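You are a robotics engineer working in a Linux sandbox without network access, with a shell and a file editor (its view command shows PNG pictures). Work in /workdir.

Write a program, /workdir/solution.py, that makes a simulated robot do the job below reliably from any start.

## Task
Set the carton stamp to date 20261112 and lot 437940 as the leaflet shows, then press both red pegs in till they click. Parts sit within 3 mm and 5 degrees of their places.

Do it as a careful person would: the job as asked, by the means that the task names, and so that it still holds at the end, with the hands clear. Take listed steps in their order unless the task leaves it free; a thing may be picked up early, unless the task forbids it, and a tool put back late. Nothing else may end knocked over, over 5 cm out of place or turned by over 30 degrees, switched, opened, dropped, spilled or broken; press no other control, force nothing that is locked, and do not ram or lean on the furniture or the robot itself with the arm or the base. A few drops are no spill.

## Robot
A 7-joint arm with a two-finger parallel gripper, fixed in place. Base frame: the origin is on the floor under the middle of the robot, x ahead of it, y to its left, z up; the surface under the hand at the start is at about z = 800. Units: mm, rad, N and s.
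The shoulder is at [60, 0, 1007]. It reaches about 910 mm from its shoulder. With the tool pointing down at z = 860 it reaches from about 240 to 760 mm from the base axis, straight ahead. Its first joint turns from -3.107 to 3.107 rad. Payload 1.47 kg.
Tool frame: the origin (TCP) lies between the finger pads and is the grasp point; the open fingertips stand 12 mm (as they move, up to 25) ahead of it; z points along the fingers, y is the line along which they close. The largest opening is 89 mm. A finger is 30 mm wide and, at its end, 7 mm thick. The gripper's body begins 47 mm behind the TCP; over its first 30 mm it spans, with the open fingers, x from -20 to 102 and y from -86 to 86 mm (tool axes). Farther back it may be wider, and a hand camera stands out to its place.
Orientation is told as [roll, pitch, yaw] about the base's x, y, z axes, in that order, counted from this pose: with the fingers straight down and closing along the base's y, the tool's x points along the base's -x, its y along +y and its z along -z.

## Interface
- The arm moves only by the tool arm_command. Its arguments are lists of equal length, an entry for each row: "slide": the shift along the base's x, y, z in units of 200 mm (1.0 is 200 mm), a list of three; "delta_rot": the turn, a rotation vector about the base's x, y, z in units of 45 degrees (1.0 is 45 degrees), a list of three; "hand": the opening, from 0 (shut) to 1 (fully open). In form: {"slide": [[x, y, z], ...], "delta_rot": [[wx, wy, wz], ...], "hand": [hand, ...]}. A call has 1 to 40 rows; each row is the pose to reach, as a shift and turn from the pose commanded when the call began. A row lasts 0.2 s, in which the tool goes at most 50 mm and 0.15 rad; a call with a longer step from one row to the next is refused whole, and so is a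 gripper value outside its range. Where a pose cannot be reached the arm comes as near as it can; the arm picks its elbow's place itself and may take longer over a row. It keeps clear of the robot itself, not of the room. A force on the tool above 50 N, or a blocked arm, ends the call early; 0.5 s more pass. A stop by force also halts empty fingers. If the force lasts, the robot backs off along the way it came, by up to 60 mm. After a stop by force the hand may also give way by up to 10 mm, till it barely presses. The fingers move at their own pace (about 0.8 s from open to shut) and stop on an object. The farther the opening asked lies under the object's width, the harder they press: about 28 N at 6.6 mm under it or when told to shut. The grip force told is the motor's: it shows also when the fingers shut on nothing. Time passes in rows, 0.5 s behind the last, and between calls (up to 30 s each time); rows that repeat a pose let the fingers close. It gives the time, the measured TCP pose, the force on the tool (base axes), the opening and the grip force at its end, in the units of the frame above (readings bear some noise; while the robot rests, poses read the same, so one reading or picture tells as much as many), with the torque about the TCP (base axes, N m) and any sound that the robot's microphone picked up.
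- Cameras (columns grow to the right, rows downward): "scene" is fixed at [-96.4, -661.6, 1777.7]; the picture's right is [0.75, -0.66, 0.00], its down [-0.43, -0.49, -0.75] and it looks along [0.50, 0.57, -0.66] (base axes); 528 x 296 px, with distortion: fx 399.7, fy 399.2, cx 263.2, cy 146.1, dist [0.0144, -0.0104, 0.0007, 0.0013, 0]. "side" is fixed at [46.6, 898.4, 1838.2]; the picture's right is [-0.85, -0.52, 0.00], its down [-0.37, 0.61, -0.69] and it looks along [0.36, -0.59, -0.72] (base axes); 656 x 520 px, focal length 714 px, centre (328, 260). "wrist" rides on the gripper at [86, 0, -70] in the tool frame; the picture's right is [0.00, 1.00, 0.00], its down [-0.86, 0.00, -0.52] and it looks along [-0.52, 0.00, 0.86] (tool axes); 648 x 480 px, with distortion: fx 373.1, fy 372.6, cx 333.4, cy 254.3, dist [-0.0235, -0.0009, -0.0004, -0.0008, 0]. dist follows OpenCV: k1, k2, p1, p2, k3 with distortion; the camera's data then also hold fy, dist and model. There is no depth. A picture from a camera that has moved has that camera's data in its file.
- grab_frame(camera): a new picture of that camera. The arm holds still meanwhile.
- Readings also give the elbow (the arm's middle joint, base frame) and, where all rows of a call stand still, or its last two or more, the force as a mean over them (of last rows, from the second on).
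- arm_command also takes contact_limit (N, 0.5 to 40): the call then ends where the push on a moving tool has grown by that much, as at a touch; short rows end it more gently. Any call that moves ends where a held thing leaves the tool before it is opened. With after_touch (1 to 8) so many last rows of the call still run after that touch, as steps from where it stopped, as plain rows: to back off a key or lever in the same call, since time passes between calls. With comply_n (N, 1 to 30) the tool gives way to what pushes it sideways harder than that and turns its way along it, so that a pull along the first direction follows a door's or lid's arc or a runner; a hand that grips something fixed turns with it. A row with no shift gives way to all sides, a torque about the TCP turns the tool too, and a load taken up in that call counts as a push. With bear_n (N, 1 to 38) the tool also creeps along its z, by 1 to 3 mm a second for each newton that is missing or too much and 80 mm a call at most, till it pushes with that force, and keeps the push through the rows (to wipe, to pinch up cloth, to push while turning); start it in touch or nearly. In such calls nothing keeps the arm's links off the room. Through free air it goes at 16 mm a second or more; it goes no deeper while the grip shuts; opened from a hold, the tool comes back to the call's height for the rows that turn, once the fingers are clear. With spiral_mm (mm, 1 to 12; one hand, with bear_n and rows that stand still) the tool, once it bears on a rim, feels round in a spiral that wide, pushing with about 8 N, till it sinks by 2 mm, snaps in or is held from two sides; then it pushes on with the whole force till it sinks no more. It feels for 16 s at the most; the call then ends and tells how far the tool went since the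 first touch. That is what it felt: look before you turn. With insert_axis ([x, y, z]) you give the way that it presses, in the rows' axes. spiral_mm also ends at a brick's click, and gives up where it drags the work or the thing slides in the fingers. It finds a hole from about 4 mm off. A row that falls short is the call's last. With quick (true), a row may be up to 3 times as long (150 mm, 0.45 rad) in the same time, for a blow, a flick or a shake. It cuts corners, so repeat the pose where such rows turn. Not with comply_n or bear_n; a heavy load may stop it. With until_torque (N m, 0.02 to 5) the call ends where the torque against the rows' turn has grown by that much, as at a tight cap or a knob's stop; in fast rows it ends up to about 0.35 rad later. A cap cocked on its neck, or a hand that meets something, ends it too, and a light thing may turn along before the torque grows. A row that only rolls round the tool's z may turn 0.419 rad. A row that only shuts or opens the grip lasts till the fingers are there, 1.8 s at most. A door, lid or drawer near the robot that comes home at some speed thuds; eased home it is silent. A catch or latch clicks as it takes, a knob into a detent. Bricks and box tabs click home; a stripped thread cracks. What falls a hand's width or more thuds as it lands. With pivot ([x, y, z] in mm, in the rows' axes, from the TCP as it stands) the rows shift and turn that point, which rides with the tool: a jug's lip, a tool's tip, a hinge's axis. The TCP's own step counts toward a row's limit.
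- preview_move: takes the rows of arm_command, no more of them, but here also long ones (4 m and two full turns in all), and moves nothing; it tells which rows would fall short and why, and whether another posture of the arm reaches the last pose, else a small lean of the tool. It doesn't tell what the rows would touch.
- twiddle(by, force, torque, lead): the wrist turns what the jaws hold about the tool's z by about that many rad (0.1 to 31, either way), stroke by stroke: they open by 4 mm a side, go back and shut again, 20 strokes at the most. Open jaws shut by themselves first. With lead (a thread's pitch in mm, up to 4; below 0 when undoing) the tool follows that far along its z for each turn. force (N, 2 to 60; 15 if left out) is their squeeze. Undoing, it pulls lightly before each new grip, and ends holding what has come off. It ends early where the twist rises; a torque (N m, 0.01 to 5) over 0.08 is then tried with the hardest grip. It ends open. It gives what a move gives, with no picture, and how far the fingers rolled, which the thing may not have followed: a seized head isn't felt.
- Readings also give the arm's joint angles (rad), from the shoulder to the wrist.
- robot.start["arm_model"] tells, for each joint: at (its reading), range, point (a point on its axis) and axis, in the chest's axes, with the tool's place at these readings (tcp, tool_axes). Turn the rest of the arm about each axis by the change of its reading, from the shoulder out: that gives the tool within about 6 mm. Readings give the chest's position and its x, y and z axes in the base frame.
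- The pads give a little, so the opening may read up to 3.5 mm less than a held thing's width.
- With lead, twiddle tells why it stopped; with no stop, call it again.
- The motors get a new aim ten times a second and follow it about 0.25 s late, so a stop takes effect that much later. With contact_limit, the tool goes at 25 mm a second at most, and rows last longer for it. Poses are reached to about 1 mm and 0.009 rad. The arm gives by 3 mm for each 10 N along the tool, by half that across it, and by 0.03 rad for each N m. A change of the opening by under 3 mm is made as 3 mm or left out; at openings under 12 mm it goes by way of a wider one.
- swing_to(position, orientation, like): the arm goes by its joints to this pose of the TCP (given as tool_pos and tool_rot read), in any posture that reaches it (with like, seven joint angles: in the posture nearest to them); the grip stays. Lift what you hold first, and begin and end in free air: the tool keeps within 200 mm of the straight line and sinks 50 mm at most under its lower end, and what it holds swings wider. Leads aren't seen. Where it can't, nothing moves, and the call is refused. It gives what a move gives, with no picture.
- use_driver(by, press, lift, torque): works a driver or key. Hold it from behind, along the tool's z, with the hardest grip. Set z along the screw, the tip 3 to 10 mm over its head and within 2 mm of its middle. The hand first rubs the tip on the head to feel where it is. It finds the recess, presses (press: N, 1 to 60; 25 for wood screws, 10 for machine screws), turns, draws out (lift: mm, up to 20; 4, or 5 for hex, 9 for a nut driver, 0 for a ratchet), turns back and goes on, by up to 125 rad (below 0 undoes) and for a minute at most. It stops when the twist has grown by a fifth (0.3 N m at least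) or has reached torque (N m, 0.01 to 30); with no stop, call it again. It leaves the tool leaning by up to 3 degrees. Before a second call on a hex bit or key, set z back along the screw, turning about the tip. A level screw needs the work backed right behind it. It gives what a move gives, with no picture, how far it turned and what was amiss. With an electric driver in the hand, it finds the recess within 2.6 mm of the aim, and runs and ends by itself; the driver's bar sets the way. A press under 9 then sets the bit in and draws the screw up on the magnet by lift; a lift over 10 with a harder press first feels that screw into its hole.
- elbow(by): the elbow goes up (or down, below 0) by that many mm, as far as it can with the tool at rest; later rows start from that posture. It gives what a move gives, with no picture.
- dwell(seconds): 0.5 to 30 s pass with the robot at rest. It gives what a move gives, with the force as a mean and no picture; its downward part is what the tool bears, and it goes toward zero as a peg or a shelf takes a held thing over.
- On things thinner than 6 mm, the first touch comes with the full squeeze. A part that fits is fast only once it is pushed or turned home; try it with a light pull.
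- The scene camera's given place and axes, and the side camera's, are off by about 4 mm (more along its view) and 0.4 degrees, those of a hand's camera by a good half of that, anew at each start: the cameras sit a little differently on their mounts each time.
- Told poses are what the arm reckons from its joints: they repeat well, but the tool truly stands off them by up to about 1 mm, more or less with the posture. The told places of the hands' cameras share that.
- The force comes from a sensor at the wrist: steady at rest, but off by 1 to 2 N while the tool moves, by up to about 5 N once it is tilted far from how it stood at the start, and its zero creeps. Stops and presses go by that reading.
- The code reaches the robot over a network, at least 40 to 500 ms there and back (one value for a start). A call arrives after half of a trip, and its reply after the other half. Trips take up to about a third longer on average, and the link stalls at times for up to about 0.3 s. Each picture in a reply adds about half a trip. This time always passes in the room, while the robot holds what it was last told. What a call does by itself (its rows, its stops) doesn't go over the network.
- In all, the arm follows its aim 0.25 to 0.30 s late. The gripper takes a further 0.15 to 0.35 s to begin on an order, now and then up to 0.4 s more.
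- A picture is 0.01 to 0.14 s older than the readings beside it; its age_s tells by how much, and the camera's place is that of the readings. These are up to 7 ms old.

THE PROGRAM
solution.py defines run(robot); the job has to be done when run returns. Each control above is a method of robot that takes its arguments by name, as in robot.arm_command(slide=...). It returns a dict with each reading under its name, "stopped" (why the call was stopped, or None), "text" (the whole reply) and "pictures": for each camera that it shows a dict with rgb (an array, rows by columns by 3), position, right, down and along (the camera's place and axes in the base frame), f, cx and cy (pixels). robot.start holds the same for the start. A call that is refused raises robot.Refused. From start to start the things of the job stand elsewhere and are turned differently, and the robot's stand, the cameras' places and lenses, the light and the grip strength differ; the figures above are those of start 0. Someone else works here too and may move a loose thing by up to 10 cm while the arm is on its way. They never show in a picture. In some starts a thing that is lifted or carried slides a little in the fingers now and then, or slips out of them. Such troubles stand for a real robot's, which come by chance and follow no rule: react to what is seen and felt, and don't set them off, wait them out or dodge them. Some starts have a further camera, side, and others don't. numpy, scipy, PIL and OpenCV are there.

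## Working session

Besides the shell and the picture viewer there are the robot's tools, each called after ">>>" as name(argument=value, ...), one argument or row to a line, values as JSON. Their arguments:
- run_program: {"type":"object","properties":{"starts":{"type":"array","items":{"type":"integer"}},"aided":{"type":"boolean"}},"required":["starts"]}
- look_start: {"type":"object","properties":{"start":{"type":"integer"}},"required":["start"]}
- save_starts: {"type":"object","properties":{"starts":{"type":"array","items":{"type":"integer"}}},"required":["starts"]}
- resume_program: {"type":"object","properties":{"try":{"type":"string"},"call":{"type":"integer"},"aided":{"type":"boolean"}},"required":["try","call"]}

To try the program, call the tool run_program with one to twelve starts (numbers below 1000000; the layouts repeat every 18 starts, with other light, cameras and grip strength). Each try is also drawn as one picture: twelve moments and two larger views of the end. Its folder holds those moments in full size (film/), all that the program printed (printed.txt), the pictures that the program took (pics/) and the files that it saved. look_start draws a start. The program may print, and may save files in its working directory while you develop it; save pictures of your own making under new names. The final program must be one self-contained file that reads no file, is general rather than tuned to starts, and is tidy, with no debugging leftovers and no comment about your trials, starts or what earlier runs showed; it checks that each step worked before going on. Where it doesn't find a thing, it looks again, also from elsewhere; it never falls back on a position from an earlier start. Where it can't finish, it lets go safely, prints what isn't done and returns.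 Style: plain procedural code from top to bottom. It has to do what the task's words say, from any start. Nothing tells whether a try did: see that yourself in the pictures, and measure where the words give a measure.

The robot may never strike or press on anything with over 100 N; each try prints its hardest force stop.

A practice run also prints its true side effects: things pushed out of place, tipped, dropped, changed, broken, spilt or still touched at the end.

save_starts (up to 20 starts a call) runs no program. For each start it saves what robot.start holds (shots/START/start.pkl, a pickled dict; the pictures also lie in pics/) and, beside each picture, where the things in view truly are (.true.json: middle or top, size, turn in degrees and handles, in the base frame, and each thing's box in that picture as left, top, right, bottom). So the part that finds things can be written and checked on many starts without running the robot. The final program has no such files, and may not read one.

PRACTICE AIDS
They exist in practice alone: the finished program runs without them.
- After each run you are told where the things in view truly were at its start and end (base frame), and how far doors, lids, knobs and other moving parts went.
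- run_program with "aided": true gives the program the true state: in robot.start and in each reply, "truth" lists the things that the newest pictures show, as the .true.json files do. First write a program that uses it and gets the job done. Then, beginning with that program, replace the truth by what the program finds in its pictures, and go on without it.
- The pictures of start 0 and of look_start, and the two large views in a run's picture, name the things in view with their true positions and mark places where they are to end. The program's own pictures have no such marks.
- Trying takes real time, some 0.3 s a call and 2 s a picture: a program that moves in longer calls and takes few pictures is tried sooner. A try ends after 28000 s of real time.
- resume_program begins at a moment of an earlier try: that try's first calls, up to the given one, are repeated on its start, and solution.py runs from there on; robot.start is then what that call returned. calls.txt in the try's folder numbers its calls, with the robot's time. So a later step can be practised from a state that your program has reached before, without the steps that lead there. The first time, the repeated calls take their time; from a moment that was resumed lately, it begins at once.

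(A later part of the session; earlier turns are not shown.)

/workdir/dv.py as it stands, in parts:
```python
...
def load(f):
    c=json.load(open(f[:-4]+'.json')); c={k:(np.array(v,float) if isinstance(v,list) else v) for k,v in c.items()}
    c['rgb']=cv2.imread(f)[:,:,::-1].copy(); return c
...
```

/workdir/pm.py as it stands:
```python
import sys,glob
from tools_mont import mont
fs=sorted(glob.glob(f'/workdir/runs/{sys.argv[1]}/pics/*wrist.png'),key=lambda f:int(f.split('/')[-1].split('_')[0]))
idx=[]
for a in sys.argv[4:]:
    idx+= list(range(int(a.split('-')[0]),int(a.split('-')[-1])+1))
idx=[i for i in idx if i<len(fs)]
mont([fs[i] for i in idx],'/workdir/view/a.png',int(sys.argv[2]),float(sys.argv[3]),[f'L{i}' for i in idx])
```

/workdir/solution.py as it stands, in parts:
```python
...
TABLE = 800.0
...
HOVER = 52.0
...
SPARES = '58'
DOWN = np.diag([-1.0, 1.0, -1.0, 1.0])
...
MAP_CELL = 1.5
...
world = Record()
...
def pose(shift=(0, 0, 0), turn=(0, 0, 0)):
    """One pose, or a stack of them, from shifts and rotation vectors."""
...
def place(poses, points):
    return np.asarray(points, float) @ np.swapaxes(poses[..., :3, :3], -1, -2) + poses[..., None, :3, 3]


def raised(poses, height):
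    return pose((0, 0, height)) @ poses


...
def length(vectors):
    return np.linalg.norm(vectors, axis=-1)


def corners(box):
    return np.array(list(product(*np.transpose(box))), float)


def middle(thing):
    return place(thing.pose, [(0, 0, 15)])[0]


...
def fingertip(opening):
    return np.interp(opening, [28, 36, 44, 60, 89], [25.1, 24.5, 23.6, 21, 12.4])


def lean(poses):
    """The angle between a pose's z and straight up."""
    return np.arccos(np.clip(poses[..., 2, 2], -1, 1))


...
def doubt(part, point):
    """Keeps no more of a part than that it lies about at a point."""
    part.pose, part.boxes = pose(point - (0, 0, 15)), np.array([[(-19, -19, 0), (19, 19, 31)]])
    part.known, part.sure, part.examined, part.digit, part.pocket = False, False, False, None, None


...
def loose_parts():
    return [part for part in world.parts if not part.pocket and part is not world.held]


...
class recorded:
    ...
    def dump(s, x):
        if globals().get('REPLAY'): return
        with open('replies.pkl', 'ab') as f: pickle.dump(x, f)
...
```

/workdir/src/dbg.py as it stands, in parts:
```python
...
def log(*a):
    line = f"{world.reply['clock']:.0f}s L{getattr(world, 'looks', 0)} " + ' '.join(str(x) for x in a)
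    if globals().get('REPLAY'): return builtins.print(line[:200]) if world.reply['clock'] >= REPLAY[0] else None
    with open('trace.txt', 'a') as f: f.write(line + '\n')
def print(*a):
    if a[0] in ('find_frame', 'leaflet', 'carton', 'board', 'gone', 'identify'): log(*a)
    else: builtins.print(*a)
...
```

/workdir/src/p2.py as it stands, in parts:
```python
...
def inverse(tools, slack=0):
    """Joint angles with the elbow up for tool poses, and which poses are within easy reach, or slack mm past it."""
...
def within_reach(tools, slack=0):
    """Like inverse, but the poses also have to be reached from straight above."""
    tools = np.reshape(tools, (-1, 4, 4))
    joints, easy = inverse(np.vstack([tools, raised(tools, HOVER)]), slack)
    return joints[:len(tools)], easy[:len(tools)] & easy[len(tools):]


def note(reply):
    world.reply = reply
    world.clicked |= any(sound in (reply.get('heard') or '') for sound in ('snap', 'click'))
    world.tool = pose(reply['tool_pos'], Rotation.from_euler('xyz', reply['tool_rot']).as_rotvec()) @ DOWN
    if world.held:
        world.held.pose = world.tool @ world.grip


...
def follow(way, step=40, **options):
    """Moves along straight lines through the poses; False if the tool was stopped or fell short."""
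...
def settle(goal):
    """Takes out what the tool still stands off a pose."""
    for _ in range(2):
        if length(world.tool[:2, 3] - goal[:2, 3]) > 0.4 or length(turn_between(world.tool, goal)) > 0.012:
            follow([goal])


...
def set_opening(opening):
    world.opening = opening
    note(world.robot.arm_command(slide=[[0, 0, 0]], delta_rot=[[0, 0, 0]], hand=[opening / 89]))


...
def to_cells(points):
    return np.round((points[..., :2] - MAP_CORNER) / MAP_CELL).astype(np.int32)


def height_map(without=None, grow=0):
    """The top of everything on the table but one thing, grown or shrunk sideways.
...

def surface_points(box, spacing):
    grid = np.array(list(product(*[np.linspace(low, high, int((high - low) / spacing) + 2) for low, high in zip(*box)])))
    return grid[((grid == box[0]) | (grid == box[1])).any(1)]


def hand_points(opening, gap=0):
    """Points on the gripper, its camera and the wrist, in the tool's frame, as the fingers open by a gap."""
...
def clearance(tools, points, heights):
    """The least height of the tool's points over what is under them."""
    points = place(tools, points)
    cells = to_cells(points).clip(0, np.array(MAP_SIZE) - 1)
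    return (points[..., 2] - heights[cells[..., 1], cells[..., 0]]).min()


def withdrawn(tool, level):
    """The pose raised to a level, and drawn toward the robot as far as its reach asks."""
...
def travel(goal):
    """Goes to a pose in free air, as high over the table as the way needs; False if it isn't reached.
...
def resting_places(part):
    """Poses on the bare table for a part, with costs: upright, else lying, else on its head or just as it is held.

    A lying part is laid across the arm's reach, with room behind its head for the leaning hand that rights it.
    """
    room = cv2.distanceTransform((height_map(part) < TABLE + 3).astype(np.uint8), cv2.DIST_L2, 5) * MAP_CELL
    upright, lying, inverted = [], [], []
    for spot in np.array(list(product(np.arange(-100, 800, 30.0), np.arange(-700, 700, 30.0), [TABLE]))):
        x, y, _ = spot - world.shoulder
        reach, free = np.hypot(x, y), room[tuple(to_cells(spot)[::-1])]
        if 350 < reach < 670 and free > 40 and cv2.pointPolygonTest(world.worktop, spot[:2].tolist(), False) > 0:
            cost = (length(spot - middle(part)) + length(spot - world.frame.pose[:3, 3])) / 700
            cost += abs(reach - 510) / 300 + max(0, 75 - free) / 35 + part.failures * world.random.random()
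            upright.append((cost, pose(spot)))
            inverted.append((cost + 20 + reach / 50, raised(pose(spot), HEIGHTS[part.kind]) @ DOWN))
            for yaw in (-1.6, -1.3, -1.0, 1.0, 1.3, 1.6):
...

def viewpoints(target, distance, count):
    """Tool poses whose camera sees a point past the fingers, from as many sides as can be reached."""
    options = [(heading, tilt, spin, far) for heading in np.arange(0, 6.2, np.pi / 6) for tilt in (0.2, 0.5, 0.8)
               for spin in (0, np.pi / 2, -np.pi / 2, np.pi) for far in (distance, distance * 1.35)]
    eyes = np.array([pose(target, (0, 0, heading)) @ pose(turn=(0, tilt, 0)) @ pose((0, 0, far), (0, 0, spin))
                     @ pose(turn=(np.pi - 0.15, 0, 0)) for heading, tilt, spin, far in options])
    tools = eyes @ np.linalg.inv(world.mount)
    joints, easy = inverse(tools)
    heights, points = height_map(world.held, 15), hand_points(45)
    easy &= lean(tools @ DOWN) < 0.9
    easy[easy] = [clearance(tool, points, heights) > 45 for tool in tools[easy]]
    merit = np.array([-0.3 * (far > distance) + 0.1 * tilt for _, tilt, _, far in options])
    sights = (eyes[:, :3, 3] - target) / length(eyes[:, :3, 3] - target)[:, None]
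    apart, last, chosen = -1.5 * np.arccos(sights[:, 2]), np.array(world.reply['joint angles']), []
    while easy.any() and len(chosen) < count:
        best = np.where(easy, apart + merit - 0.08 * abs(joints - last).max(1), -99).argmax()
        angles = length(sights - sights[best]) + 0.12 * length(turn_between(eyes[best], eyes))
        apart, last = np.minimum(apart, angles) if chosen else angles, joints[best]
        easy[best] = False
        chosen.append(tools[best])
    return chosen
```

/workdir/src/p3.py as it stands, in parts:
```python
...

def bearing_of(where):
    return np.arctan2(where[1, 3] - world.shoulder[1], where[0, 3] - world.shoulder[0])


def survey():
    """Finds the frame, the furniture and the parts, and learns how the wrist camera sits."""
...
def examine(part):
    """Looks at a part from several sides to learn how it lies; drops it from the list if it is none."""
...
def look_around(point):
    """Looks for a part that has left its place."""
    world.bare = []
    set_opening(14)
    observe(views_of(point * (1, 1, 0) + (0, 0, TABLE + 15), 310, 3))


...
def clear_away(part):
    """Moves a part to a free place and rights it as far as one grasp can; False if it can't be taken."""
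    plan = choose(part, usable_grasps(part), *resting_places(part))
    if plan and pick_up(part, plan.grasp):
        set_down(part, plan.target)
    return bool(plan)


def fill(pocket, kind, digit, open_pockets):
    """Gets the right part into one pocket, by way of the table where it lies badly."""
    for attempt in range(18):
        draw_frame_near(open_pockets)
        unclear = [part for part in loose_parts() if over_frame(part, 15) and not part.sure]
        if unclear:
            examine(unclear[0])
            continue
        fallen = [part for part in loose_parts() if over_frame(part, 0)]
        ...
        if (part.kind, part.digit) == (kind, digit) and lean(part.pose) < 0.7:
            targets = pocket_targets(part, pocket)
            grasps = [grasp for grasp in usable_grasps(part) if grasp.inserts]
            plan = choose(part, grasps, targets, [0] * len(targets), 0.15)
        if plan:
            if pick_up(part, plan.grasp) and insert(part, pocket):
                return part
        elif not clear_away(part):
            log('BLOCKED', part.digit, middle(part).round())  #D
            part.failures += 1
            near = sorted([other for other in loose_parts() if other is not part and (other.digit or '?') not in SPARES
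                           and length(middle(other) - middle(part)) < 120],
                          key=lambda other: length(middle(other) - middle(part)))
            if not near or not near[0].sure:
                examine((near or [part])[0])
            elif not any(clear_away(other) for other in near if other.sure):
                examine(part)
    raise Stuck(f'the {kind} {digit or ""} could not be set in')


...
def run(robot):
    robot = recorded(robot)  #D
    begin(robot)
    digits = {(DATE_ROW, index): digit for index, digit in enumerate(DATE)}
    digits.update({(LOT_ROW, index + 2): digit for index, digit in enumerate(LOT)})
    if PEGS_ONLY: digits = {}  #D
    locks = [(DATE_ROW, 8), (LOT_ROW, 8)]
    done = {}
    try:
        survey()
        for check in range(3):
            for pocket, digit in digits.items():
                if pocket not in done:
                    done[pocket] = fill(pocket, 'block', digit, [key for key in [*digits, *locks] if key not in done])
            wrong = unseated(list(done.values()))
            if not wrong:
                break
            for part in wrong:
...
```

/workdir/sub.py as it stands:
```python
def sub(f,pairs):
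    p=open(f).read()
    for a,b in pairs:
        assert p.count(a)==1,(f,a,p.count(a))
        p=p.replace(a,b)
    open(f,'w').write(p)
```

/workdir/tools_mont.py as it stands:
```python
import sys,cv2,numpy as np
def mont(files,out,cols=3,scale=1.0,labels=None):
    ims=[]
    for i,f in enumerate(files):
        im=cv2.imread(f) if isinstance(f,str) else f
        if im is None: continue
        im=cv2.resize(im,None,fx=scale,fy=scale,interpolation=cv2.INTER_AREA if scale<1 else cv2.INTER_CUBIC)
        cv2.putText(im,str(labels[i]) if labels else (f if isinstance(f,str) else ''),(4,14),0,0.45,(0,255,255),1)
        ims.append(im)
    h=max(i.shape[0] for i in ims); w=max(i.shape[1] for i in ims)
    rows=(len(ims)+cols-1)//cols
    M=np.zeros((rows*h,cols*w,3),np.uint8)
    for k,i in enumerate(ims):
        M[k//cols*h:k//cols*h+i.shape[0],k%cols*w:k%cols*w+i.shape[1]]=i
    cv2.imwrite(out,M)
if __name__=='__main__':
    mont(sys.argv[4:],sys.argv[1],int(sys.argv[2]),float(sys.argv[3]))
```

```bash
cd /workdir && cat src/dbg.py build.py; grep -n "" runs/024_start242/calls.txt | sed -n '175,215p' | cut -c1-140; sed -n 360,512p src/p1.py
```

```text
import builtins, time, pickle
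PEGS_ONLY = False
CAP = [1600]
def log(*a):
    line = f"{world.reply['clock']:.0f}s L{getattr(world, 'looks', 0)} " + ' '.join(str(x) for x in a)
    if globals().get('REPLAY'): return builtins.print(line[:200]) if world.reply['clock'] >= REPLAY[0] else None
    with open('trace.txt', 'a') as f: f.write(line + '\n')
def print(*a):
    if a[0] in ('find_frame', 'leaflet', 'carton', 'board', 'gone', 'identify'): log(*a)
    else: builtins.print(*a)
def extra_text():
    keys = ('clock', 'tool_', 'force', 'torque', 'grip_', 'grasp_', 'joint', 'elbow', 'chest')
    return [l for l in world.reply['text'].split('\n') if not l.startswith(keys)]
def keep(tag, **k):
    if globals().get('REPLAY'): return
    with open('keep.pkl', 'ab') as f: pickle.dump(dict(k, tag=tag, look=world.looks, error=world.camera_error, frame=world.frame.pose, cream=world.cream, width=world.reply['grip_width']), f)
class recorded:
    def __init__(s, robot):
        s.robot, s.start, s.Refused = robot, robot.start, robot.Refused
        s.dump(dict(robot.start))
    def dump(s, x):
        if globals().get('REPLAY'): return
        with open('replies.pkl', 'ab') as f: pickle.dump(x, f)
    def __getattr__(s, name):
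        def call(**k):
            if world.reply['clock'] > CAP[0] and not world.held:
                CAP[0] = 1e9
                raise Stuck('debug time cap')
            try: r = getattr(s.robot, name)(**k)
            except s.Refused:
                s.dump((name, k, {'refused': True, 'text': ''})); raise
            s.dump((name, k, {key: ({c: {a: b for a, b in p.items() if a != 'rgb'} for c, p in v.items()} if key == 'pictures' else v) for key, v in r.items()}))
            return r
        return call
import sys,re
s=''.join(open(f'/workdir/src/{f}.py').read() for f in ('p1','p2','p3'))
if 'final' in sys.argv: s=''.join(l for l in s.splitlines(True) if not l.rstrip().endswith('#D'))
else: s+=open('/workdir/src/dbg.py').read()
if 'pegs' in sys.argv: s=s.replace('PEGS_ONLY = False','PEGS_ONLY = True').replace('CAP = [1600]','CAP = [450]')
open('/workdir/solution.py','w').write(s); compile(s,'s','exec'); print(len(s.splitlines()),'lines')
175:175 287.9 s grab_frame
176:176 289.5 s arm_command
177:177 292.6 s arm_command
178:178 293.8 s arm_command
179:179 295.0 s arm_command
180:180 296.3 s swing_to
181:181 296.4 s grab_frame
182:182 299.9 s swing_to
183:183 300.0 s grab_frame
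184:184 302.9 s swing_to
185:185 303.0 s grab_frame
186:186 307.1 s swing_to
187:187 307.2 s grab_frame
188:188 309.5 s swing_to
189:189 309.6 s grab_frame
190:190 311.5 s swing_to
191:191 311.6 s grab_frame
192:192 315.9 s swing_to
193:193 316.0 s grab_frame
194:194 323.7 s arm_command
195:195 329.2 s swing_to
196:196 329.3 s grab_frame
197:197 331.6 s swing_to
198:198 331.7 s grab_frame
199:199 334.0 s swing_to
200:200 334.1 s grab_frame
201:201 335.7 s swing_to
202:202 335.8 s grab_frame
203:203 337.5 s swing_to
204:204 337.6 s grab_frame
205:205 339.8 s swing_to
206:206 339.9 s grab_frame
207:207 341.3 s swing_to
208:208 341.5 s grab_frame
209:209 342.9 s swing_to
210:210 343.0 s grab_frame
211:211 345.2 s swing_to
212:212 345.3 s grab_frame
213:213 352.9 s swing_to
214:214 353.1 s grab_frame
215:215 359.1 s swing_to
        jumps = world.random.normal(size=(len(poses), 6)) * steps * 0.978 ** turn
        tried = pose(poses[:, :3, 3] + jumps[:, :3], jumps[:, 3:]) @ pose(-poses[:, :3, 3]) @ poses
        tried_scores = score(tried)
        better = tried_scores > scores
        poses[better], scores[better] = tried[better], tried_scores[better]
    best = np.argsort(-scores)
    return poses[best], scores[best]


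def find_edges(view, thing, reach):
    """For each visible edge point: its normal in the picture, the edge found along it, its strength."""
    edges = edges_of(thing)
    points = place(thing.pose, edges[:, :3])
    pixels = project(view, points)
    along = project(view, place(thing.pose, edges[:, :3] + edges[:, 3:])) - pixels
    visible = in_picture(view, pixels, 3 + reach) & (length(along) > 0.2) & ~hidden(view, points)
    if not visible.any():
        return np.zeros((0, 3)), np.zeros((0, 2)), np.zeros(0), np.zeros(0)
    pixels, along = pixels[visible], along[visible] / length(along[visible])[:, None]
    normal = along[:, ::-1] * (-1, 1)
    offsets = np.arange(-reach - 1, reach + 1.01, 0.5)
    profile = 0.0
    for side in (-1.2, 0, 1.2):
        grid = pixels[:, None] + offsets[:, None] * normal[:, None] + side * along[:, None]
        profile = profile + cv2.remap(view.rgb, grid.astype(np.float32), None, cv2.INTER_LINEAR) / 3
    slope = length(profile[:, 2:] - profile[:, :-2])
    offsets = offsets[2:-2]
    peaks = (slope[:, 1:-1] >= slope[:, 2:]) & (slope[:, 1:-1] > slope[:, :-2])
    best = (peaks * np.sqrt(slope[:, 1:-1]) * np.exp(-(offsets / reach) ** 2)).argmax(1)
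    rows = np.arange(len(best))
    before, at, after = slope[rows, best], slope[rows, best + 1], slope[rows, best + 2]
    found = offsets[best] + 0.25 * np.clip((before - after) / (before - 2 * at + after - 1e-6), -1, 1)
    strength = peaks[rows, best] * np.clip((at - 3) / 10, 0, 1)
    return edges[visible, :3], normal, (normal * pixels).sum(1) + found, strength


def refine(thing, views, spread, reaches, axes=np.eye(4), with_camera=False):
    """Fits a thing's edges to the views and returns the share of them that is found there.

    spread tells how far the pose may be off along and about the given axes.
    The wrist camera's seat on its mount can be fitted too.
    """
    pivot = pose(middle(thing)) @ pose(-axes[:3, 3]) @ axes
    relative = np.linalg.inv(pivot) @ thing.pose
    error = world.camera_error
    spread = np.r_[spread, np.array([3, 3, 3, 0.01, 0.01, 0.01]) * with_camera]
    free = np.diag(spread)[spread > 0]
    state = np.zeros(len(free))

    def misses(state):
        change = state @ free
        thing.pose = pivot @ pose(change[:3], change[3:6]) @ relative
        world.camera_error = error @ pose(change[6:9], change[9:])
        return np.concatenate([(project(view, place(thing.pose, points)) * normal).sum(1) - target
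                               for view, (points, normal, target, _) in zip(views, found)])

    for reach in reaches:
        found = [find_edges(view, thing, reach) for view in views]
        strength = np.concatenate([edges[3] for edges in found])
        now = misses(state)
        slopes = np.stack([(misses(state + 0.01 * step) - now) / 0.01 for step in np.eye(len(state))], 1)
        change = np.zeros(len(state))
        for _ in range(5):
            weight = 0.5 * strength / (1 + ((now + slopes @ change) / (0.2 + reach / 4)) ** 2)
            change = -np.linalg.solve(slopes.T * weight @ slopes + np.eye(len(state)), slopes.T * weight @ now + state)
        state = state + change
        now = misses(state)
    return (strength * (abs(now) < 0.9)).sum() / max(len(now), 20)


# ---------------------------------------------------------------- reading digits

def digit_templates():
    """Each digit's face at every 10 degrees, as normalised rows over a 35 mm square."""
    grid = np.stack(np.meshgrid(np.arange(35) - 17.0, np.arange(35) - 17.0), -1)
    faces, masks = [], []
    for digit in DIGITS:
        face = np.ones((500, 500), np.float32)
        for index, outline in enumerate(outlines(digit)):
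            cv2.fillPoly(face, [np.round(outline * 10 + 250).astype(np.int32)], float(index > 1))
        face = cv2.GaussianBlur(face, (0, 0), 8)
        for angle in np.radians(np.arange(0, 360, 10)):
            local = grid @ pose(turn=(0, 0, angle))[:2, :2]
            mask = (abs(local) < (9, 13.5)).all(-1).ravel()
            values = cv2.remap(face, (local * 10 + 250).astype(np.float32), None, cv2.INTER_LINEAR).ravel()
            values = (values - values[mask].mean()) * mask
            faces.append(values / length(values))
            masks.append(mask)
    return np.array(faces, np.float32), np.array(masks[:36], np.float32)


def match_digits(windows):
    """Correlation of 35 mm windows with every digit at every angle."""
    faces, masks = world.templates
    windows = windows.reshape(len(windows), -1).astype(np.float32)
    count = masks.sum(1)
    spread = np.sqrt(np.maximum(windows ** 2 @ masks.T - (windows @ masks.T) ** 2 / count, 25 * count))
    return (windows @ faces.T).reshape(-1, 10, 36) / spread[:, None]


def standing_blocks(view):
    """Black digits that face up in a view, as (digit, yaw, middle of the face); the red ones are feet."""
    corner = pixel_on_level(view, view.lens[:2, 2], TABLE + 29.5) - (450, 450, 0)
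    placed = [thing for thing in things() if thing.pocket or thing is world.held or thing is world.leaflet]
    cream = colour_mask(view, 'block') * (1 - silhouette(view, [view.fingers] + placed, 1))
    cream, red, grey = [flatten(view, image, pose(corner), 1, (900, 900))
                        for image in (255 * cream, 255 * colour_mask(view, 'peg'), view.rgb[..., 0])]
    ink = (grey < 0.6 * cv2.dilate(grey, np.ones((7, 7), np.uint8))).astype(np.float32)
    cream = cv2.morphologyEx(cream, cv2.MORPH_CLOSE, np.ones((7, 7), np.uint8))
    likely = (cv2.blur(cream, (17, 17)) > 200) & (cv2.blur(ink, (13, 13)) > 0.17) & (cv2.blur(red, (13, 13)) < 12)
    likely &= well_seen(view, corner, 1, 900)
    rows, columns = np.nonzero(likely[17:-17, 17:-17])
    if not len(rows):
        return []
    windows = np.lib.stride_tricks.sliding_window_view(grey, (35, 35))
    scores = np.vstack([match_digits(windows[rows[i:i + 2000], columns[i:i + 2000]]).reshape(-1, 360)
                        for i in range(0, len(rows), 2000)])
    best, result = scores.max(1), []
    while best.max() > 0.72:
        i = best.argmax()
        digit, angle = divmod(scores[i].argmax(), 36)
        result.append((str(digit), np.radians(10 * angle), corner + (columns[i] + 17, rows[i] + 17, 0)))
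        best[np.hypot(rows - rows[i], columns - columns[i]) < 16] = 0
    return result


def face_reading(part, views):
    """The digit on a part's head in the views that face it: (digit, turned by half a turn, score)."""
    scores = []
    face = part.pose @ pose((0, 0, 29.5))
    for view in views:
        sight = camera(view)[:3, 3] - face[:3, 3]
        points = place(face, list(product((-6, 0, 6), (-10, 0, 10), [0])))
        clear = in_picture(view, project(view, points), 3) & ~hidden(view, points)
        if sight @ face[:3, 2] > 0.35 * length(sight) and clear.all():
            grey = flatten(view, view.rgb[..., 1], face @ pose((-19, -19, 0)), 1, (39, 39))
            windows = np.lib.stride_tricks.sliding_window_view(grey, (35, 35)).reshape(-1, 35, 35)
            scores.append(match_digits(windows)[:, :, ::18].max(0))
    if not scores:
        return None, False, 0.0
    scores = np.mean(scores, 0)
    digit, turned = divmod(scores.argmax(), 2)
    return str(digit), bool(turned), scores.max()


# ---------------------------------------------------------------- finding things

def find_frame(views):
    """The frame's rough pose, from its blue LOT block and its brass; None where it doesn't show."""
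    lot = np.mean(LOT_BLOCK, 0)
    guesses = [pose(pixel_on_level(view, centre, TABLE + lot[2]), (0, 0, yaw)) @ pose(-lot)
               for view in views
               for centre, _ in blobs(cv2.morphologyEx(colour_mask(view, 'blue'), cv2.MORPH_CLOSE, disc(3)), 12)
```

```bash
cd /workdir && cp -r src src_024 && python3 - <<'E'
from sub import sub
sub('src/p2.py',[
("""def surface_points(box, spacing):""",
'''def free_room(part):
    """How far each cell of the table is from anything but the part."""
    return cv2.distanceTransform((height_map(part) < TABLE + 3).astype(np.uint8), cv2.DIST_L2, 5) * MAP_CELL


def surface_points(box, spacing):'''),
("""    room = cv2.distanceTransform((height_map(part) < TABLE + 3).astype(np.uint8), cv2.DIST_L2, 5) * MAP_CELL
    upright, lying, inverted = [], [], []
""","""    room, upright, lying, inverted = free_room(part), [], [], []
"""),
("""def viewpoints(target, distance, count):""",
'''def plan_push(part):
    """The tool's first and last pose as the shut fingers push a part toward open ground; None if there is no way."""
    room, around, others = free_room(part), height_map(), height_map(part, -1.5)
    foot, options = middle(part) * (1, 1, 0) + (0, 0, TABLE + 13), []
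    for heading in np.arange(0, 6.2, np.pi / 8):
        ahead, left, _ = pose(turn=(0, 0, heading))[:3, :3].T
        goal = foot + 40 * ahead
        if clearance(pose(np.outer((10, 25, 40), ahead)) @ part.pose, surface_points(part.boxes[1], 5), others) > -4:
            merit = min(room[tuple(to_cells(goal)[::-1])], 60) - 0.5 * max(600, length(goal[:2]))
            for tilt, aside, spin, back, side in product((0, 0.25, 0.5, 0.75), (0, 0.7, -0.7), (-np.pi / 2, np.pi / 2),
                                                         (28, 38, 48), (0, 8, -8)):
                leaning = -tilt * pose(turn=(0, 0, bearing_of(part.pose) + aside))[:3, 1]
                tool = pose(foot - back * ahead + side * left, leaning) @ pose((0, 0, fingertip(0)), (0, 0, heading + spin))
                options.append((merit - 10 * tilt - abs(side) - 0.2 * back, tool @ DOWN, (back + 22) * ahead))
    for _, tool, shift in sorted(options, key=itemgetter(0), reverse=True):
        way = pose(np.outer(np.linspace(0, 1, 6), shift)) @ tool
        clear = min(clearance(tool, hand_points(3), around), clearance(way, hand_points(3), others)) > 0.5
        if clear and within_reach(way[::5], 6)[1].all():
            return way[::5]
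    return None


def viewpoints(target, distance, count):'''),
("""def note(reply):""",
'''def bearing_of(where):
    return np.arctan2(where[1, 3] - world.shoulder[1], where[0, 3] - world.shoulder[0])


def note(reply):'''),
])
sub('src/p3.py',[
('''def bearing_of(where):
    return np.arctan2(where[1, 3] - world.shoulder[1], where[0, 3] - world.shoulder[0])


''',''),
("""def fill(pocket, kind, digit, open_pockets):""",
'''def push_aside(part):
    """Pushes a part that can't be gripped toward open ground; False if there is no way."""
    way = plan_push(part)
    if way is None:
        return False
    set_opening(0)
    if travel(raised(way[0], HOVER)):
        settle(raised(way[0], HOVER))
        if follow(way[:1], 5, contact_limit=5):
            follow(way[1:], 5, contact_limit=8)
        log('PUSHED', way[:, :3, 3].round(), world.tool[:3, 3].round(), world.reply['force'], round(np.degrees(lean(way[0] @ DOWN))))  #D
        follow([withdrawn(world.tool, world.tool[2, 3] + HOVER)], 15)
    doubt(part, middle(part) + 40 * (way[1] - way[0])[:3, 3] / length((way[1] - way[0])[:3, 3]))
    look_around(middle(part))
    return True


def unblock(part):
    """Makes room round a part that can't be gripped: clears a neighbour away, looks again, at last pushes the part."""
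    log('BLOCKED', part.digit, middle(part).round(), part.failures)  #D
    part.failures += 1
    near = sorted([other for other in loose_parts() if other is not part and (other.digit or '?') not in SPARES
                   and length(middle(other) - middle(part)) < 120],
                  key=lambda other: length(middle(other) - middle(part)))
    if near and not near[0].sure:
        examine(near[0])
    elif not any(clear_away(other) for other in near if other.sure) and not (part.failures > 4 and push_aside(part)):
        examine(part)


def fill(pocket, kind, digit, open_pockets):'''),
("""            log('BLOCKED', part.digit, middle(part).round())  #D
            part.failures += 1
            near = sorted([other for other in loose_parts() if other is not part and (other.digit or '?') not in SPARES
                           and length(middle(other) - middle(part)) < 120],
                          key=lambda other: length(middle(other) - middle(part)))
            if not near or not near[0].sure:
                examine((near or [part])[0])
            elif not any(clear_away(other) for other in near if other.sure):
                examine(part)
""","""            unblock(part)
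"""),
("""    done = {}
""","""    done = {}
    done.update({p.pocket: p for p in world.parts if p.pocket})  #D
"""),
])
open('src/dbg.py','a').write('''RESUME = None
if RESUME:
    def begin(robot):
        vars(world).update(pickle.load(open(RESUME, 'rb')), robot=robot)
        note(robot.start)
    def survey(): pass
''')
s=open('build.py').read()
s=s.replace("open('/workdir/solution.py'","for a in sys.argv:\n    if a.endswith('.pkl'): s=s.replace('RESUME = None',f'RESUME = {a!r}')\nopen('/workdir/solution.py'")
open('build.py','w').write(s)
E
cp /tmp/w_024_start242.pkl /workdir/w242.pkl; python3 build.py; cat > src/t51.py <<'E'
import sys,pickle,os
os.environ['OMP_NUM_THREADS']='1'
exec(open('/workdir/solution.py').read())
import builtins; print=builtins.print
vars(world).update(pickle.load(open('/tmp/w_024_start242.pkl','rb')))
part=[p for p in world.parts if length(middle(p)[:2]-(828,293))<20][0]
print(world.reply['clock'])
t=time.time(); w=plan_push(part); print(time.time()-t, None if w is None else w.round(2))
E
python3 src/t51.py; grep -n " 38[0-9]\.[0-9] s" runs/024_start242/calls.txt
```

```text
1829 lines
386.7
1.6804654598236084 None
225:225 383.4 s swing_to
226:226 383.5 s grab_frame
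227:227 386.7 s swing_to
228:228 386.8 s grab_frame
```

```bash
cd /workdir && cat >> src/t51.py <<'E'
room, around, others = free_room(part), height_map(), height_map(part, -1.5)
foot= middle(part) * (1, 1, 0) + (0, 0, TABLE + 13)
for heading in np.arange(0, 6.2, np.pi / 8):
    ahead, left, _ = pose(turn=(0, 0, heading))[:3, :3].T
    c=clearance(pose(np.outer((10, 25, 40), ahead)) @ part.pose, surface_points(part.boxes[1], 5), others)
    res=[]
    if c>-4:
        for tilt, aside, spin, back, side in product((0, 0.25, 0.5, 0.75), (0, 0.7, -0.7), (-np.pi / 2, np.pi / 2,0,np.pi),(22,28, 38, 48), (0, 8, -8)):
            leaning = -tilt * pose(turn=(0, 0, bearing_of(part.pose) + aside))[:3, 1]
            tool = pose(foot - back * ahead + side * left, leaning) @ pose((0, 0, fingertip(0)), (0, 0, heading + spin))@DOWN
            way = pose(np.outer(np.linspace(0, 1, 6), (back+22)*ahead)) @ tool
            res.append((clearance(tool, hand_points(3), around), clearance(way, hand_points(3), others), tool,(tilt,aside,round(spin,1),back,side)))
        tools=np.array([r[2] for r in res]); ok=np.array([min(r[:2])>0.5 for r in res])
        e={s:within_reach(tools,s)[1] for s in (6,15,30)}; e0=inverse(tools,6)[1]
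        print(round(np.degrees(heading)),round(c,1),'clear',ok.sum(),'reach',[v.sum() for v in e.values()],e0.sum(),'both',[(v&ok).sum() for v in e.values()],(e0&ok).sum(),[r[3] for r,k in zip(res,e[15]&ok) if k][:4])
E
python3 src/t51.py
```

```text
386.7
1.6792080402374268 None
22 -1.1 clear 0 reach [np.int64(213), np.int64(229), np.int64(237)] 228 both [np.int64(0), np.int64(0), np.int64(0)] 0 []
45 -1.1 clear 0 reach [np.int64(216), np.int64(230), np.int64(240)] 227 both [np.int64(0), np.int64(0), np.int64(0)] 0 []
68 -1.1 clear 0 reach [np.int64(196), np.int64(210), np.int64(210)] 212 both [np.int64(0), np.int64(0), np.int64(0)] 0 []
90 -1.1 clear 0 reach [np.int64(153), np.int64(177), np.int64(201)] 170 both [np.int64(0), np.int64(0), np.int64(0)] 0 []
112 -1.1 clear 0 reach [np.int64(132), np.int64(139), np.int64(170)] 137 both [np.int64(0), np.int64(0), np.int64(0)] 0 []
135 -1.1 clear 0 reach [np.int64(97), np.int64(140), np.int64(160)] 105 both [np.int64(0), np.int64(0), np.int64(0)] 0 []
158 -1.1 clear 0 reach [np.int64(47), np.int64(111), np.int64(124)] 51 both [np.int64(0), np.int64(0), np.int64(0)] 0 []
```

```bash
cd /workdir && python3 - <<'E'
import re
s=open('src/p2.py').read()
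a=s.index('def plan_push'); b=s.index('def viewpoints')
s=s[:a]+'''def plan_drag(part):
    """A tool pose with the shut fingers on top of a part, and a shift that draws it toward open ground; or None."""
    room, heights, hand = free_room(part), height_map(part, -1.5), hand_points(3)
    top = np.r_[middle(part)[:2], max(place(part.pose, corners(box))[:, 2].max() for box in part.boxes)]
    shifts = [shift for shift in pose(turn=np.outer(np.arange(0, 6.2, np.pi / 8), (0, 0, 1)))[:, :3, 0] * 45
              if clearance(pose(np.outer((0.25, 0.6, 1), shift)) @ part.pose, surface_points(part.boxes[1], 5), heights) > -4]
    shifts.sort(key=lambda shift: 0.5 * max(600, length((top + shift)[:2])) - room[tuple(to_cells(top + shift)[::-1])])
    for shift, tilt, aside, spin in product(shifts, np.arange(0, 0.9, 0.2), (0, 0.6, -0.6), np.arange(0, 6.2, np.pi / 4)):
        turn = pose(turn=(0, 0, bearing_of(part.pose) + aside)) @ pose(turn=(0, -tilt, 0)) @ pose(turn=(0, 0, spin)) @ DOWN
        points = place(turn, hand)
        tool = pose(top - points[points[:, 2] < points[:, 2].min() + 1].mean(0)) @ turn
        way = pose(np.outer(np.linspace(0, 1, 4), shift - (0, 0, 15))) @ tool
        if clearance(way, hand, heights) > 0.5 and within_reach(way[::3], 6)[1].all():
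            return Record(tool=tool, shift=shift)
    return None


'''+s[b:]
open('src/p2.py','w').write(s)
s=open('src/p3.py').read()
a=s.index('def push_aside'); b=s.index('def unblock')
s=s[:a]+'''def drag_out(part):
    """Draws a part that can't be gripped toward open ground with a light press on its top; False if there is no way."""
    plan = plan_drag(part)
    if not plan:
        return False
    set_opening(0)
    if travel(raised(plan.tool, HOVER)):
        follow([raised(plan.tool, 15)], 15)
        if not follow([raised(plan.tool, -6)], 3, contact_limit=3):
            follow([pose(plan.shift) @ world.tool], 3, bear_n=4, insert_axis=[0, 0, -1])
        log('DRAGGED', plan.shift.round(), (world.tool - plan.tool)[:3, 3].round(), world.reply['force'], round(np.degrees(lean(plan.tool @ DOWN))))  #D
        follow([withdrawn(world.tool, world.tool[2, 3] + HOVER)], 15)
    doubt(part, middle(part) + plan.shift / 2)
    look_around(middle(part))
    return True


'''+s[b:]
s=s.replace('push_aside(part)','drag_out(part)').replace('at last pushes the part','at last drags the part')
open('src/p3.py','w').write(s)
E
python3 build.py; cat > src/t51.py <<'E'
import sys,pickle,os
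os.environ['OMP_NUM_THREADS']='1'
exec(open('/workdir/solution.py').read())
import builtins; print=builtins.print
vars(world).update(pickle.load(open('/tmp/w_024_start242.pkl','rb')))
part=[p for p in world.parts if length(middle(p)[:2]-(828,293))<20][0]
t=time.time(); w=plan_drag(part); print(time.time()-t, None if w is None else (w.tool.round(2),w.shift))
part.failures=4.2
pickle.dump(vars(world),open('/workdir/w242.pkl','wb'))
E
python3 src/t51.py
```

```text
1824 lines
0.6989662647247314 None
```

```bash
cd /workdir && cat >> src/t51.py <<'E'
room, heights, hand = free_room(part), height_map(part, -1.5), hand_points(3)
top = np.r_[middle(part)[:2], max(place(part.pose, corners(box))[:, 2].max() for box in part.boxes)]
print(top)
shift=np.array([-32,32,0.])
for tilt in np.arange(0.4,1.1,0.2):
  for aside in (0,0.6,-0.6,-1.0):
    out=[]
    for spin in np.arange(0,6.2,np.pi/4):
        turn = pose(turn=(0, 0, bearing_of(part.pose) + aside)) @ pose(turn=(0, -tilt, 0)) @ pose(turn=(0, 0, spin)) @ DOWN
        points = place(turn, hand)
        tool = pose(top - points[points[:, 2] < points[:, 2].min() + 1].mean(0)) @ turn
        way = pose(np.outer(np.linspace(0, 1, 4), shift - (0, 0, 15))) @ tool
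        out.append(f"{clearance(way, hand, heights):5.0f}{'R' if within_reach(way[::3], 6)[1].all() else ' '}")
    print(round(tilt,1),aside,''.join(out))
E
python3 src/t51.py
```

```text
0.6946203708648682 None
[828.21811298 293.96133837 828.59187594]
0.4 0   -33   -39   -39   -63   -33   -39   -39   -63 
0.4 0.6   -42   -29   -78   -90   -42   -27   -31   -41 
0.4 -0.6   -60   -35   -35   -60   -60   -35   -35   -60 
0.4 -1.0   -60   -59   -33   -46   -60   -59   -33   -46 
0.6 0   -24   -21R  -39R  -60R  -24R  -21R  -39R  -60R
0.6 0.6   -29   -23R  -65R  -51   -29   -23R  -35R  -49 
0.6 -0.6   -43R  -32   -33R  -53R  -43   -32   -33R  -53R
0.6 -1.0   -40   -41   -29   -42   -40   -41   -29   -42 
0.8 0  -167   -21   -38   -44   -29   -21   -38   -44 
0.8 0.6   -55   -16R  -53R  -52R  -31R  -16R  -35   -52R
0.8 -0.6  -233   -30R  -30   -37R  -36R  -30R  -30R  -37R
0.8 -1.0  -213   -25   -25   -27   -36   -25   -25   -27 
1.0 0  -130   -49   -44   -40   -18   -20   -44  -225 
1.0 0.6   -55   -22  -120R  -40R  -32R  -21R  -48  -202 
1.0 -0.6  -203   -71  -140   -28R  -20R  -28R -140R -179 
1.0 -1.0  -172  -225  -131   -20   -20   -12  -131  -112R
```

```bash
cd /workdir && cat >> src/t51.py <<'E'
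for spin in (0,np.pi/4,np.pi):
    turn = pose(turn=(0, 0, bearing_of(part.pose))) @ pose(turn=(0, -0.6, 0)) @ pose(turn=(0, 0, spin)) @ DOWN
    points = place(turn, hand)
    tool = pose(top - points[points[:, 2] < points[:, 2].min() + 1].mean(0)) @ turn
    for w in pose(np.outer(np.linspace(0, 1, 4), shift - (0, 0, 15))) @ tool:
        P=place(w,hand); c=to_cells(P); d=P[:,2]-heights[c[:,1],c[:,0]]; i=d.argmin(); print(round(spin,1),d[i].round(),hand[i].round(),P[i].round())
for y in (200,250,270,280,284,288): print(y,[int(heights[tuple(to_cells(np.array([x,y,0.]))[::-1])]-800) for x in range(795,870,5)])
E
python3 src/t51.py | tail -18
```

```text
0 -24.0 [  6. -14.  14.] [834. 281. 843.]
0 6.0 [-18. -27. -12.] [833. 282. 873.]
0 17.0 [15. -1. 25.] [807. 314. 819.]
0 12.0 [15. -1. 25.] [797. 325. 814.]
0.8 -21.0 [ 15. -12.  14.] [838. 283. 846.]
0.8 17.0 [ 18. -27. -12.] [825. 279. 867.]
0.8 16.0 [15.  9. 25.] [806. 316. 818.]
0.8 11.0 [15.  9. 25.] [796. 326. 813.]
3.1 -24.0 [-6. 14. 14.] [834. 281. 843.]
3.1 6.0 [ 18.  27. -12.] [833. 282. 873.]
3.1 17.0 [-15.  -1.  25.] [807. 316. 819.]
3.1 12.0 [-15.  -1.  25.] [796. 327. 814.]
200 [2, 2, 2, 17, 17, 34, 34, 50, 50, 66, 66, 83, 83, 99, 116]
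250 [2, 2, 17, 17, 17, 34, 50, 50, 66, 66, 83, 83, 99, 99, 116]
270 [2, 2, 17, 17, 34, 34, 50, 50, 66, 66, 83, 83, 99, 99, 116]
280 [2, 2, 17, 17, 34, 34, 50, 50, 66, 66, 83, 83, 99, 99, 116]
284 [2, 2, 2, 2, 2, 2, 2, 2, 2, 2, 2, 2, 83, 83, 116]
288 [2, 2, 2, 2, 2, 2, 2, 2, 2, 2, 2, 2, 2, 2, 2]
```

```bash
cd /workdir && python3 - <<'E'
from sub import sub
sub('src/p2.py',[("tool = pose(top - points[points[:, 2]","tool = pose(top + shift / 8 - points[points[:, 2]")])
E
python3 build.py; head -9 src/t51.py > src/t52.py; python3 src/t52.py; python3 build.py /workdir/w242.pkl
```

```text
1824 lines
0.09536933898925781 (array([[-2.9000e-01, -8.0000e-01,  5.3000e-01,  8.2197e+02],
       [-8.7000e-01,  4.5000e-01,  2.0000e-01,  3.0218e+02],
       [-4.0000e-01, -4.0000e-01, -8.3000e-01,  8.5859e+02],
       [ 0.0000e+00,  0.0000e+00,  0.0000e+00,  1.0000e+00]]), array([-31.81980515,  31.81980515,   0.        ]))
1824 lines
```

>>> resume_program(
  try="024_start242",
  call=228,
)

```text
start 242: the program ran to its end; ended at 1078 s after 339 calls; force stops 0; side effects: none; picture: runs/025_start242/film.png
truly, at the start (base frame, mm): brass stamp frame middle [628.0, 114.0, 817.0], turned -89.0 degrees; number two type block middle [597.0, 543.0, 815.0], turned -161.0 degrees; number zero type block middle [691.0, 508.0, 815.0], turned 44.0 degrees; number two type block middle [364.0, 236.0, 815.0], turned 24.0 degrees; number six type block middle [772.0, 51.0, 815.0], turned -180.0 degrees; number one type block middle [532.0, 110.0, 815.0], turned 85.0 degrees; number one type block middle [683.0, 277.0, 815.0], turned 94.0 degrees; number one type block middle [727.0, 236.0, 815.0], turned -104.0 degrees; number two type block middle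 [501.0, 294.0, 815.0], turned -50.0 degrees; number four type block middle [462.0, -50.0, 815.0], turned -175.0 degrees; number three type block middle [502.0, 394.0, 810.0], turned -147.0 degrees; number seven type block middle [434.0, 23.0, 815.0], turned -48.0 degrees; number nine type block middle [732.0, 185.0, 815.0], turned -173.0 degrees; number four type block middle [773.0, -168.0, 815.0], turned -11.0 degrees; number zero type block middle [460.0, 432.0, 815.0], turned 134.0 degrees; red locking peg middle [413.0, 152.0, 810.0], turned -179.0 degrees
truly, at the end (base frame, mm): brass stamp frame middle [628.0, 114.0, 817.0], turned -89.0 degrees; number two type block middle [797.0, 288.0, 810.0], turned -82.0 degrees; number zero type block middle [691.0, 508.0, 815.0], turned 44.0 degrees; number two type block middle [658.0, 163.0, 820.0], turned -89.0 degrees; number six type block middle [658.0, 139.0, 820.0], turned -89.0 degrees; number one type block middle [659.0, 115.0, 820.0], turned -89.0 degrees; number one type block middle [660.0, 67.0, 820.0], turned -90.0 degrees; number one type block middle [660.0, 91.0, 820.0], turned -89.0 degrees; number two type block middle [657.0, 210.0, 820.0], turned -89.0 degrees; number four type block middle [462.0, -50.0, 815.0], turned -175.0 degrees; number three type block middle [502.0, 394.0, 810.0], turned -147.0 degrees; number seven type block middle [434.0, 23.0, 815.0], turned -48.0 degrees; number nine type block middle [732.0, 185.0, 815.0], turned -173.0 degrees; number four type block middle [773.0, -168.0, 815.0], turned -11.0 degrees; number zero type block middle [658.0, 187.0, 820.0], turned -89.0 degrees; red locking peg middle [413.0, 152.0, 810.0], turned -179.0 degrees
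Stopped: the block 2 could not be set in
Not done, by row and pocket: date 8, lot 3, lot 4, lot 5, lot 6, lot 7, lot 8, date 9, lot 9
```

```bash
cd /workdir && grep -v "examine" runs/025_start242/trace.txt | cut -c1-170 | head -40; python3 pm.py 025_start242 4 0.6 0-11
```

```text
401s L75 identify block None [0.64 0.63 0.55 0.55 0.49 0.49] 96 [828.2 294.1 814.5] [-0.    0.02 -1.  ]
401s L75 BLOCKED None [828. 294. 815.] 4.3
416s L75 SHORT stopped in row 8: the force on the tool changed by as much as was asked; the commanded pose now lies on the row's line, as far along as the tool got [1.  0
420s L75 SHORT None [ -0.5   0.1 -18.1] [0.4, 0.0, -0.5] [0.466, 0.986, -0.049, 1.168, -0.014, 0.389, 2.449]
420s L75 DRAGGED [-32.  32.   0.] [-31.  32. -18.] [0.4, 0.0, -0.5] 34
446s L82 identify block None [0.57 0.57 0.57 0.32 0.18 0.16] 96 [816.6 307.1 808.9] [-1.    0.01  0.01]
446s L82 BLOCKED None [817. 307. 809.] 5.3999999999999995
459s L82 SHORT stopped in row 8: the force on the tool changed by as much as was asked; the commanded pose now lies on the row's line, as far along as the tool got [0.3 0
463s L82 SHORT None [  0.6  -1.1 -19.1] [1.8, -1.1, 3.0] [0.503, 0.983, -0.075, 1.216, 0.04, 0.34, 2.4]
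463s L82 DRAGGED [-32.  32.   0.] [-31.  31. -21.] [1.8, -1.1, 3.0] 34
474s L85 gone block None [801. 323. 809.] [0. 0. 0.]
474s L85 SEARCH block 2
498s L94 new block [817. 300. 814.] 386 1.0
520s L98 identify block None [0.62 0.62 0.61 0.61 0.34 0.32] 96 [818.4 300.5 809.9] [-1.    0.02  0.04]
520s L98 BLOCKED None [818. 300. 810.] 0.1
539s L102 identify block None [0.66 0.65 0.64 0.39 0.39 0.38] 96 [818.2 300.7 809.9] [-1.    0.01  0.04]
539s L102 BLOCKED None [818. 301. 810.] 1.2000000000000002
560s L106 identify block None [0.57 0.49 0.45 0.35 0.34 0.2 ] 96 [818.4 300.8 809.5] [-1.    0.02  0.02]
560s L106 BLOCKED None [818. 301. 809.] 2.3000000000000003
580s L110 identify block None [0.66 0.65 0.65 0.55 0.43 0.43] 96 [818.1 301.  809.7] [-1.    0.01  0.  ]
580s L110 BLOCKED None [818. 301. 810.] 3.4000000000000004
594s L110 SHORT stopped in row 8: the force on the tool changed by as much as was asked; the commanded pose now lies on the row's line, as far along as the tool got [0.2 
598s L110 SHORT None [  3.   -3.1 -18.8] [2.6, -2.2, 4.5] [0.501, 0.983, -0.084, 1.223, 0.047, 0.328, 2.403]
598s L110 DRAGGED [-32.  32.   0.] [-29.  29. -22.] [2.6, -2.2, 4.5] 34
599s L110 SHORT None [-3.7  3.  -6.2] [0.4, 0.1, -0.8] [0.508, 0.901, -0.089, 1.225, 0.054, 0.417, 2.398]
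609s L113 gone block None [802. 317. 810.] [0. 0. 0.]
609s L113 SEARCH block 2
632s L122 new block [821. 298. 814.] 329 0.87
651s L126 identify block None [0.59 0.56 0.33 0.25 0.22 0.18] 96 [822.3 296.  809.4] [-1.    0.03 -0.02]
651s L126 BLOCKED None [822. 296. 809.] 0.1
672s L130 identify block None [0.61 0.61 0.61 0.59 0.53 0.38] 96 [822.5 295.8 809.3] [-1.    0.02 -0.02]
672s L130 BLOCKED None [822. 296. 809.] 1.2000000000000002
693s L134 identify block None [0.58 0.57 0.56 0.39 0.38 0.37] 96 [822.  295.7 809.9] [-1.    0.03 -0.02]
693s L134 BLOCKED None [822. 296. 810.] 2.3000000000000003
713s L138 identify block None [0.65 0.62 0.62 0.62 0.57 0.41] 96 [822.5 295.7 809.5] [ 1.   -0.01  0.03]
713s L138 BLOCKED None [822. 296. 809.] 3.4000000000000004
728s L138 SHORT stopped in row 8: the force on the tool changed by as much as was asked; the commanded pose now lies on the row's line, as far along as the tool got [0.1 
732s L138 SHORT None [  3.   -3.3 -19. ] [2.1, -1.8, 3.7] [0.489, 0.99, -0.082, 1.208, 0.044, 0.339, 2.403]
732s L138 DRAGGED [-32.  32.   0.] [-29.  29. -22.] [2.1, -1.8, 3.7] 34
734s L138 SHORT None [-2.8  2.7 -6.2] [0.6, 0.1, -0.9] [0.496, 0.911, -0.086, 1.204, 0.051, 0.429, 2.396]
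```

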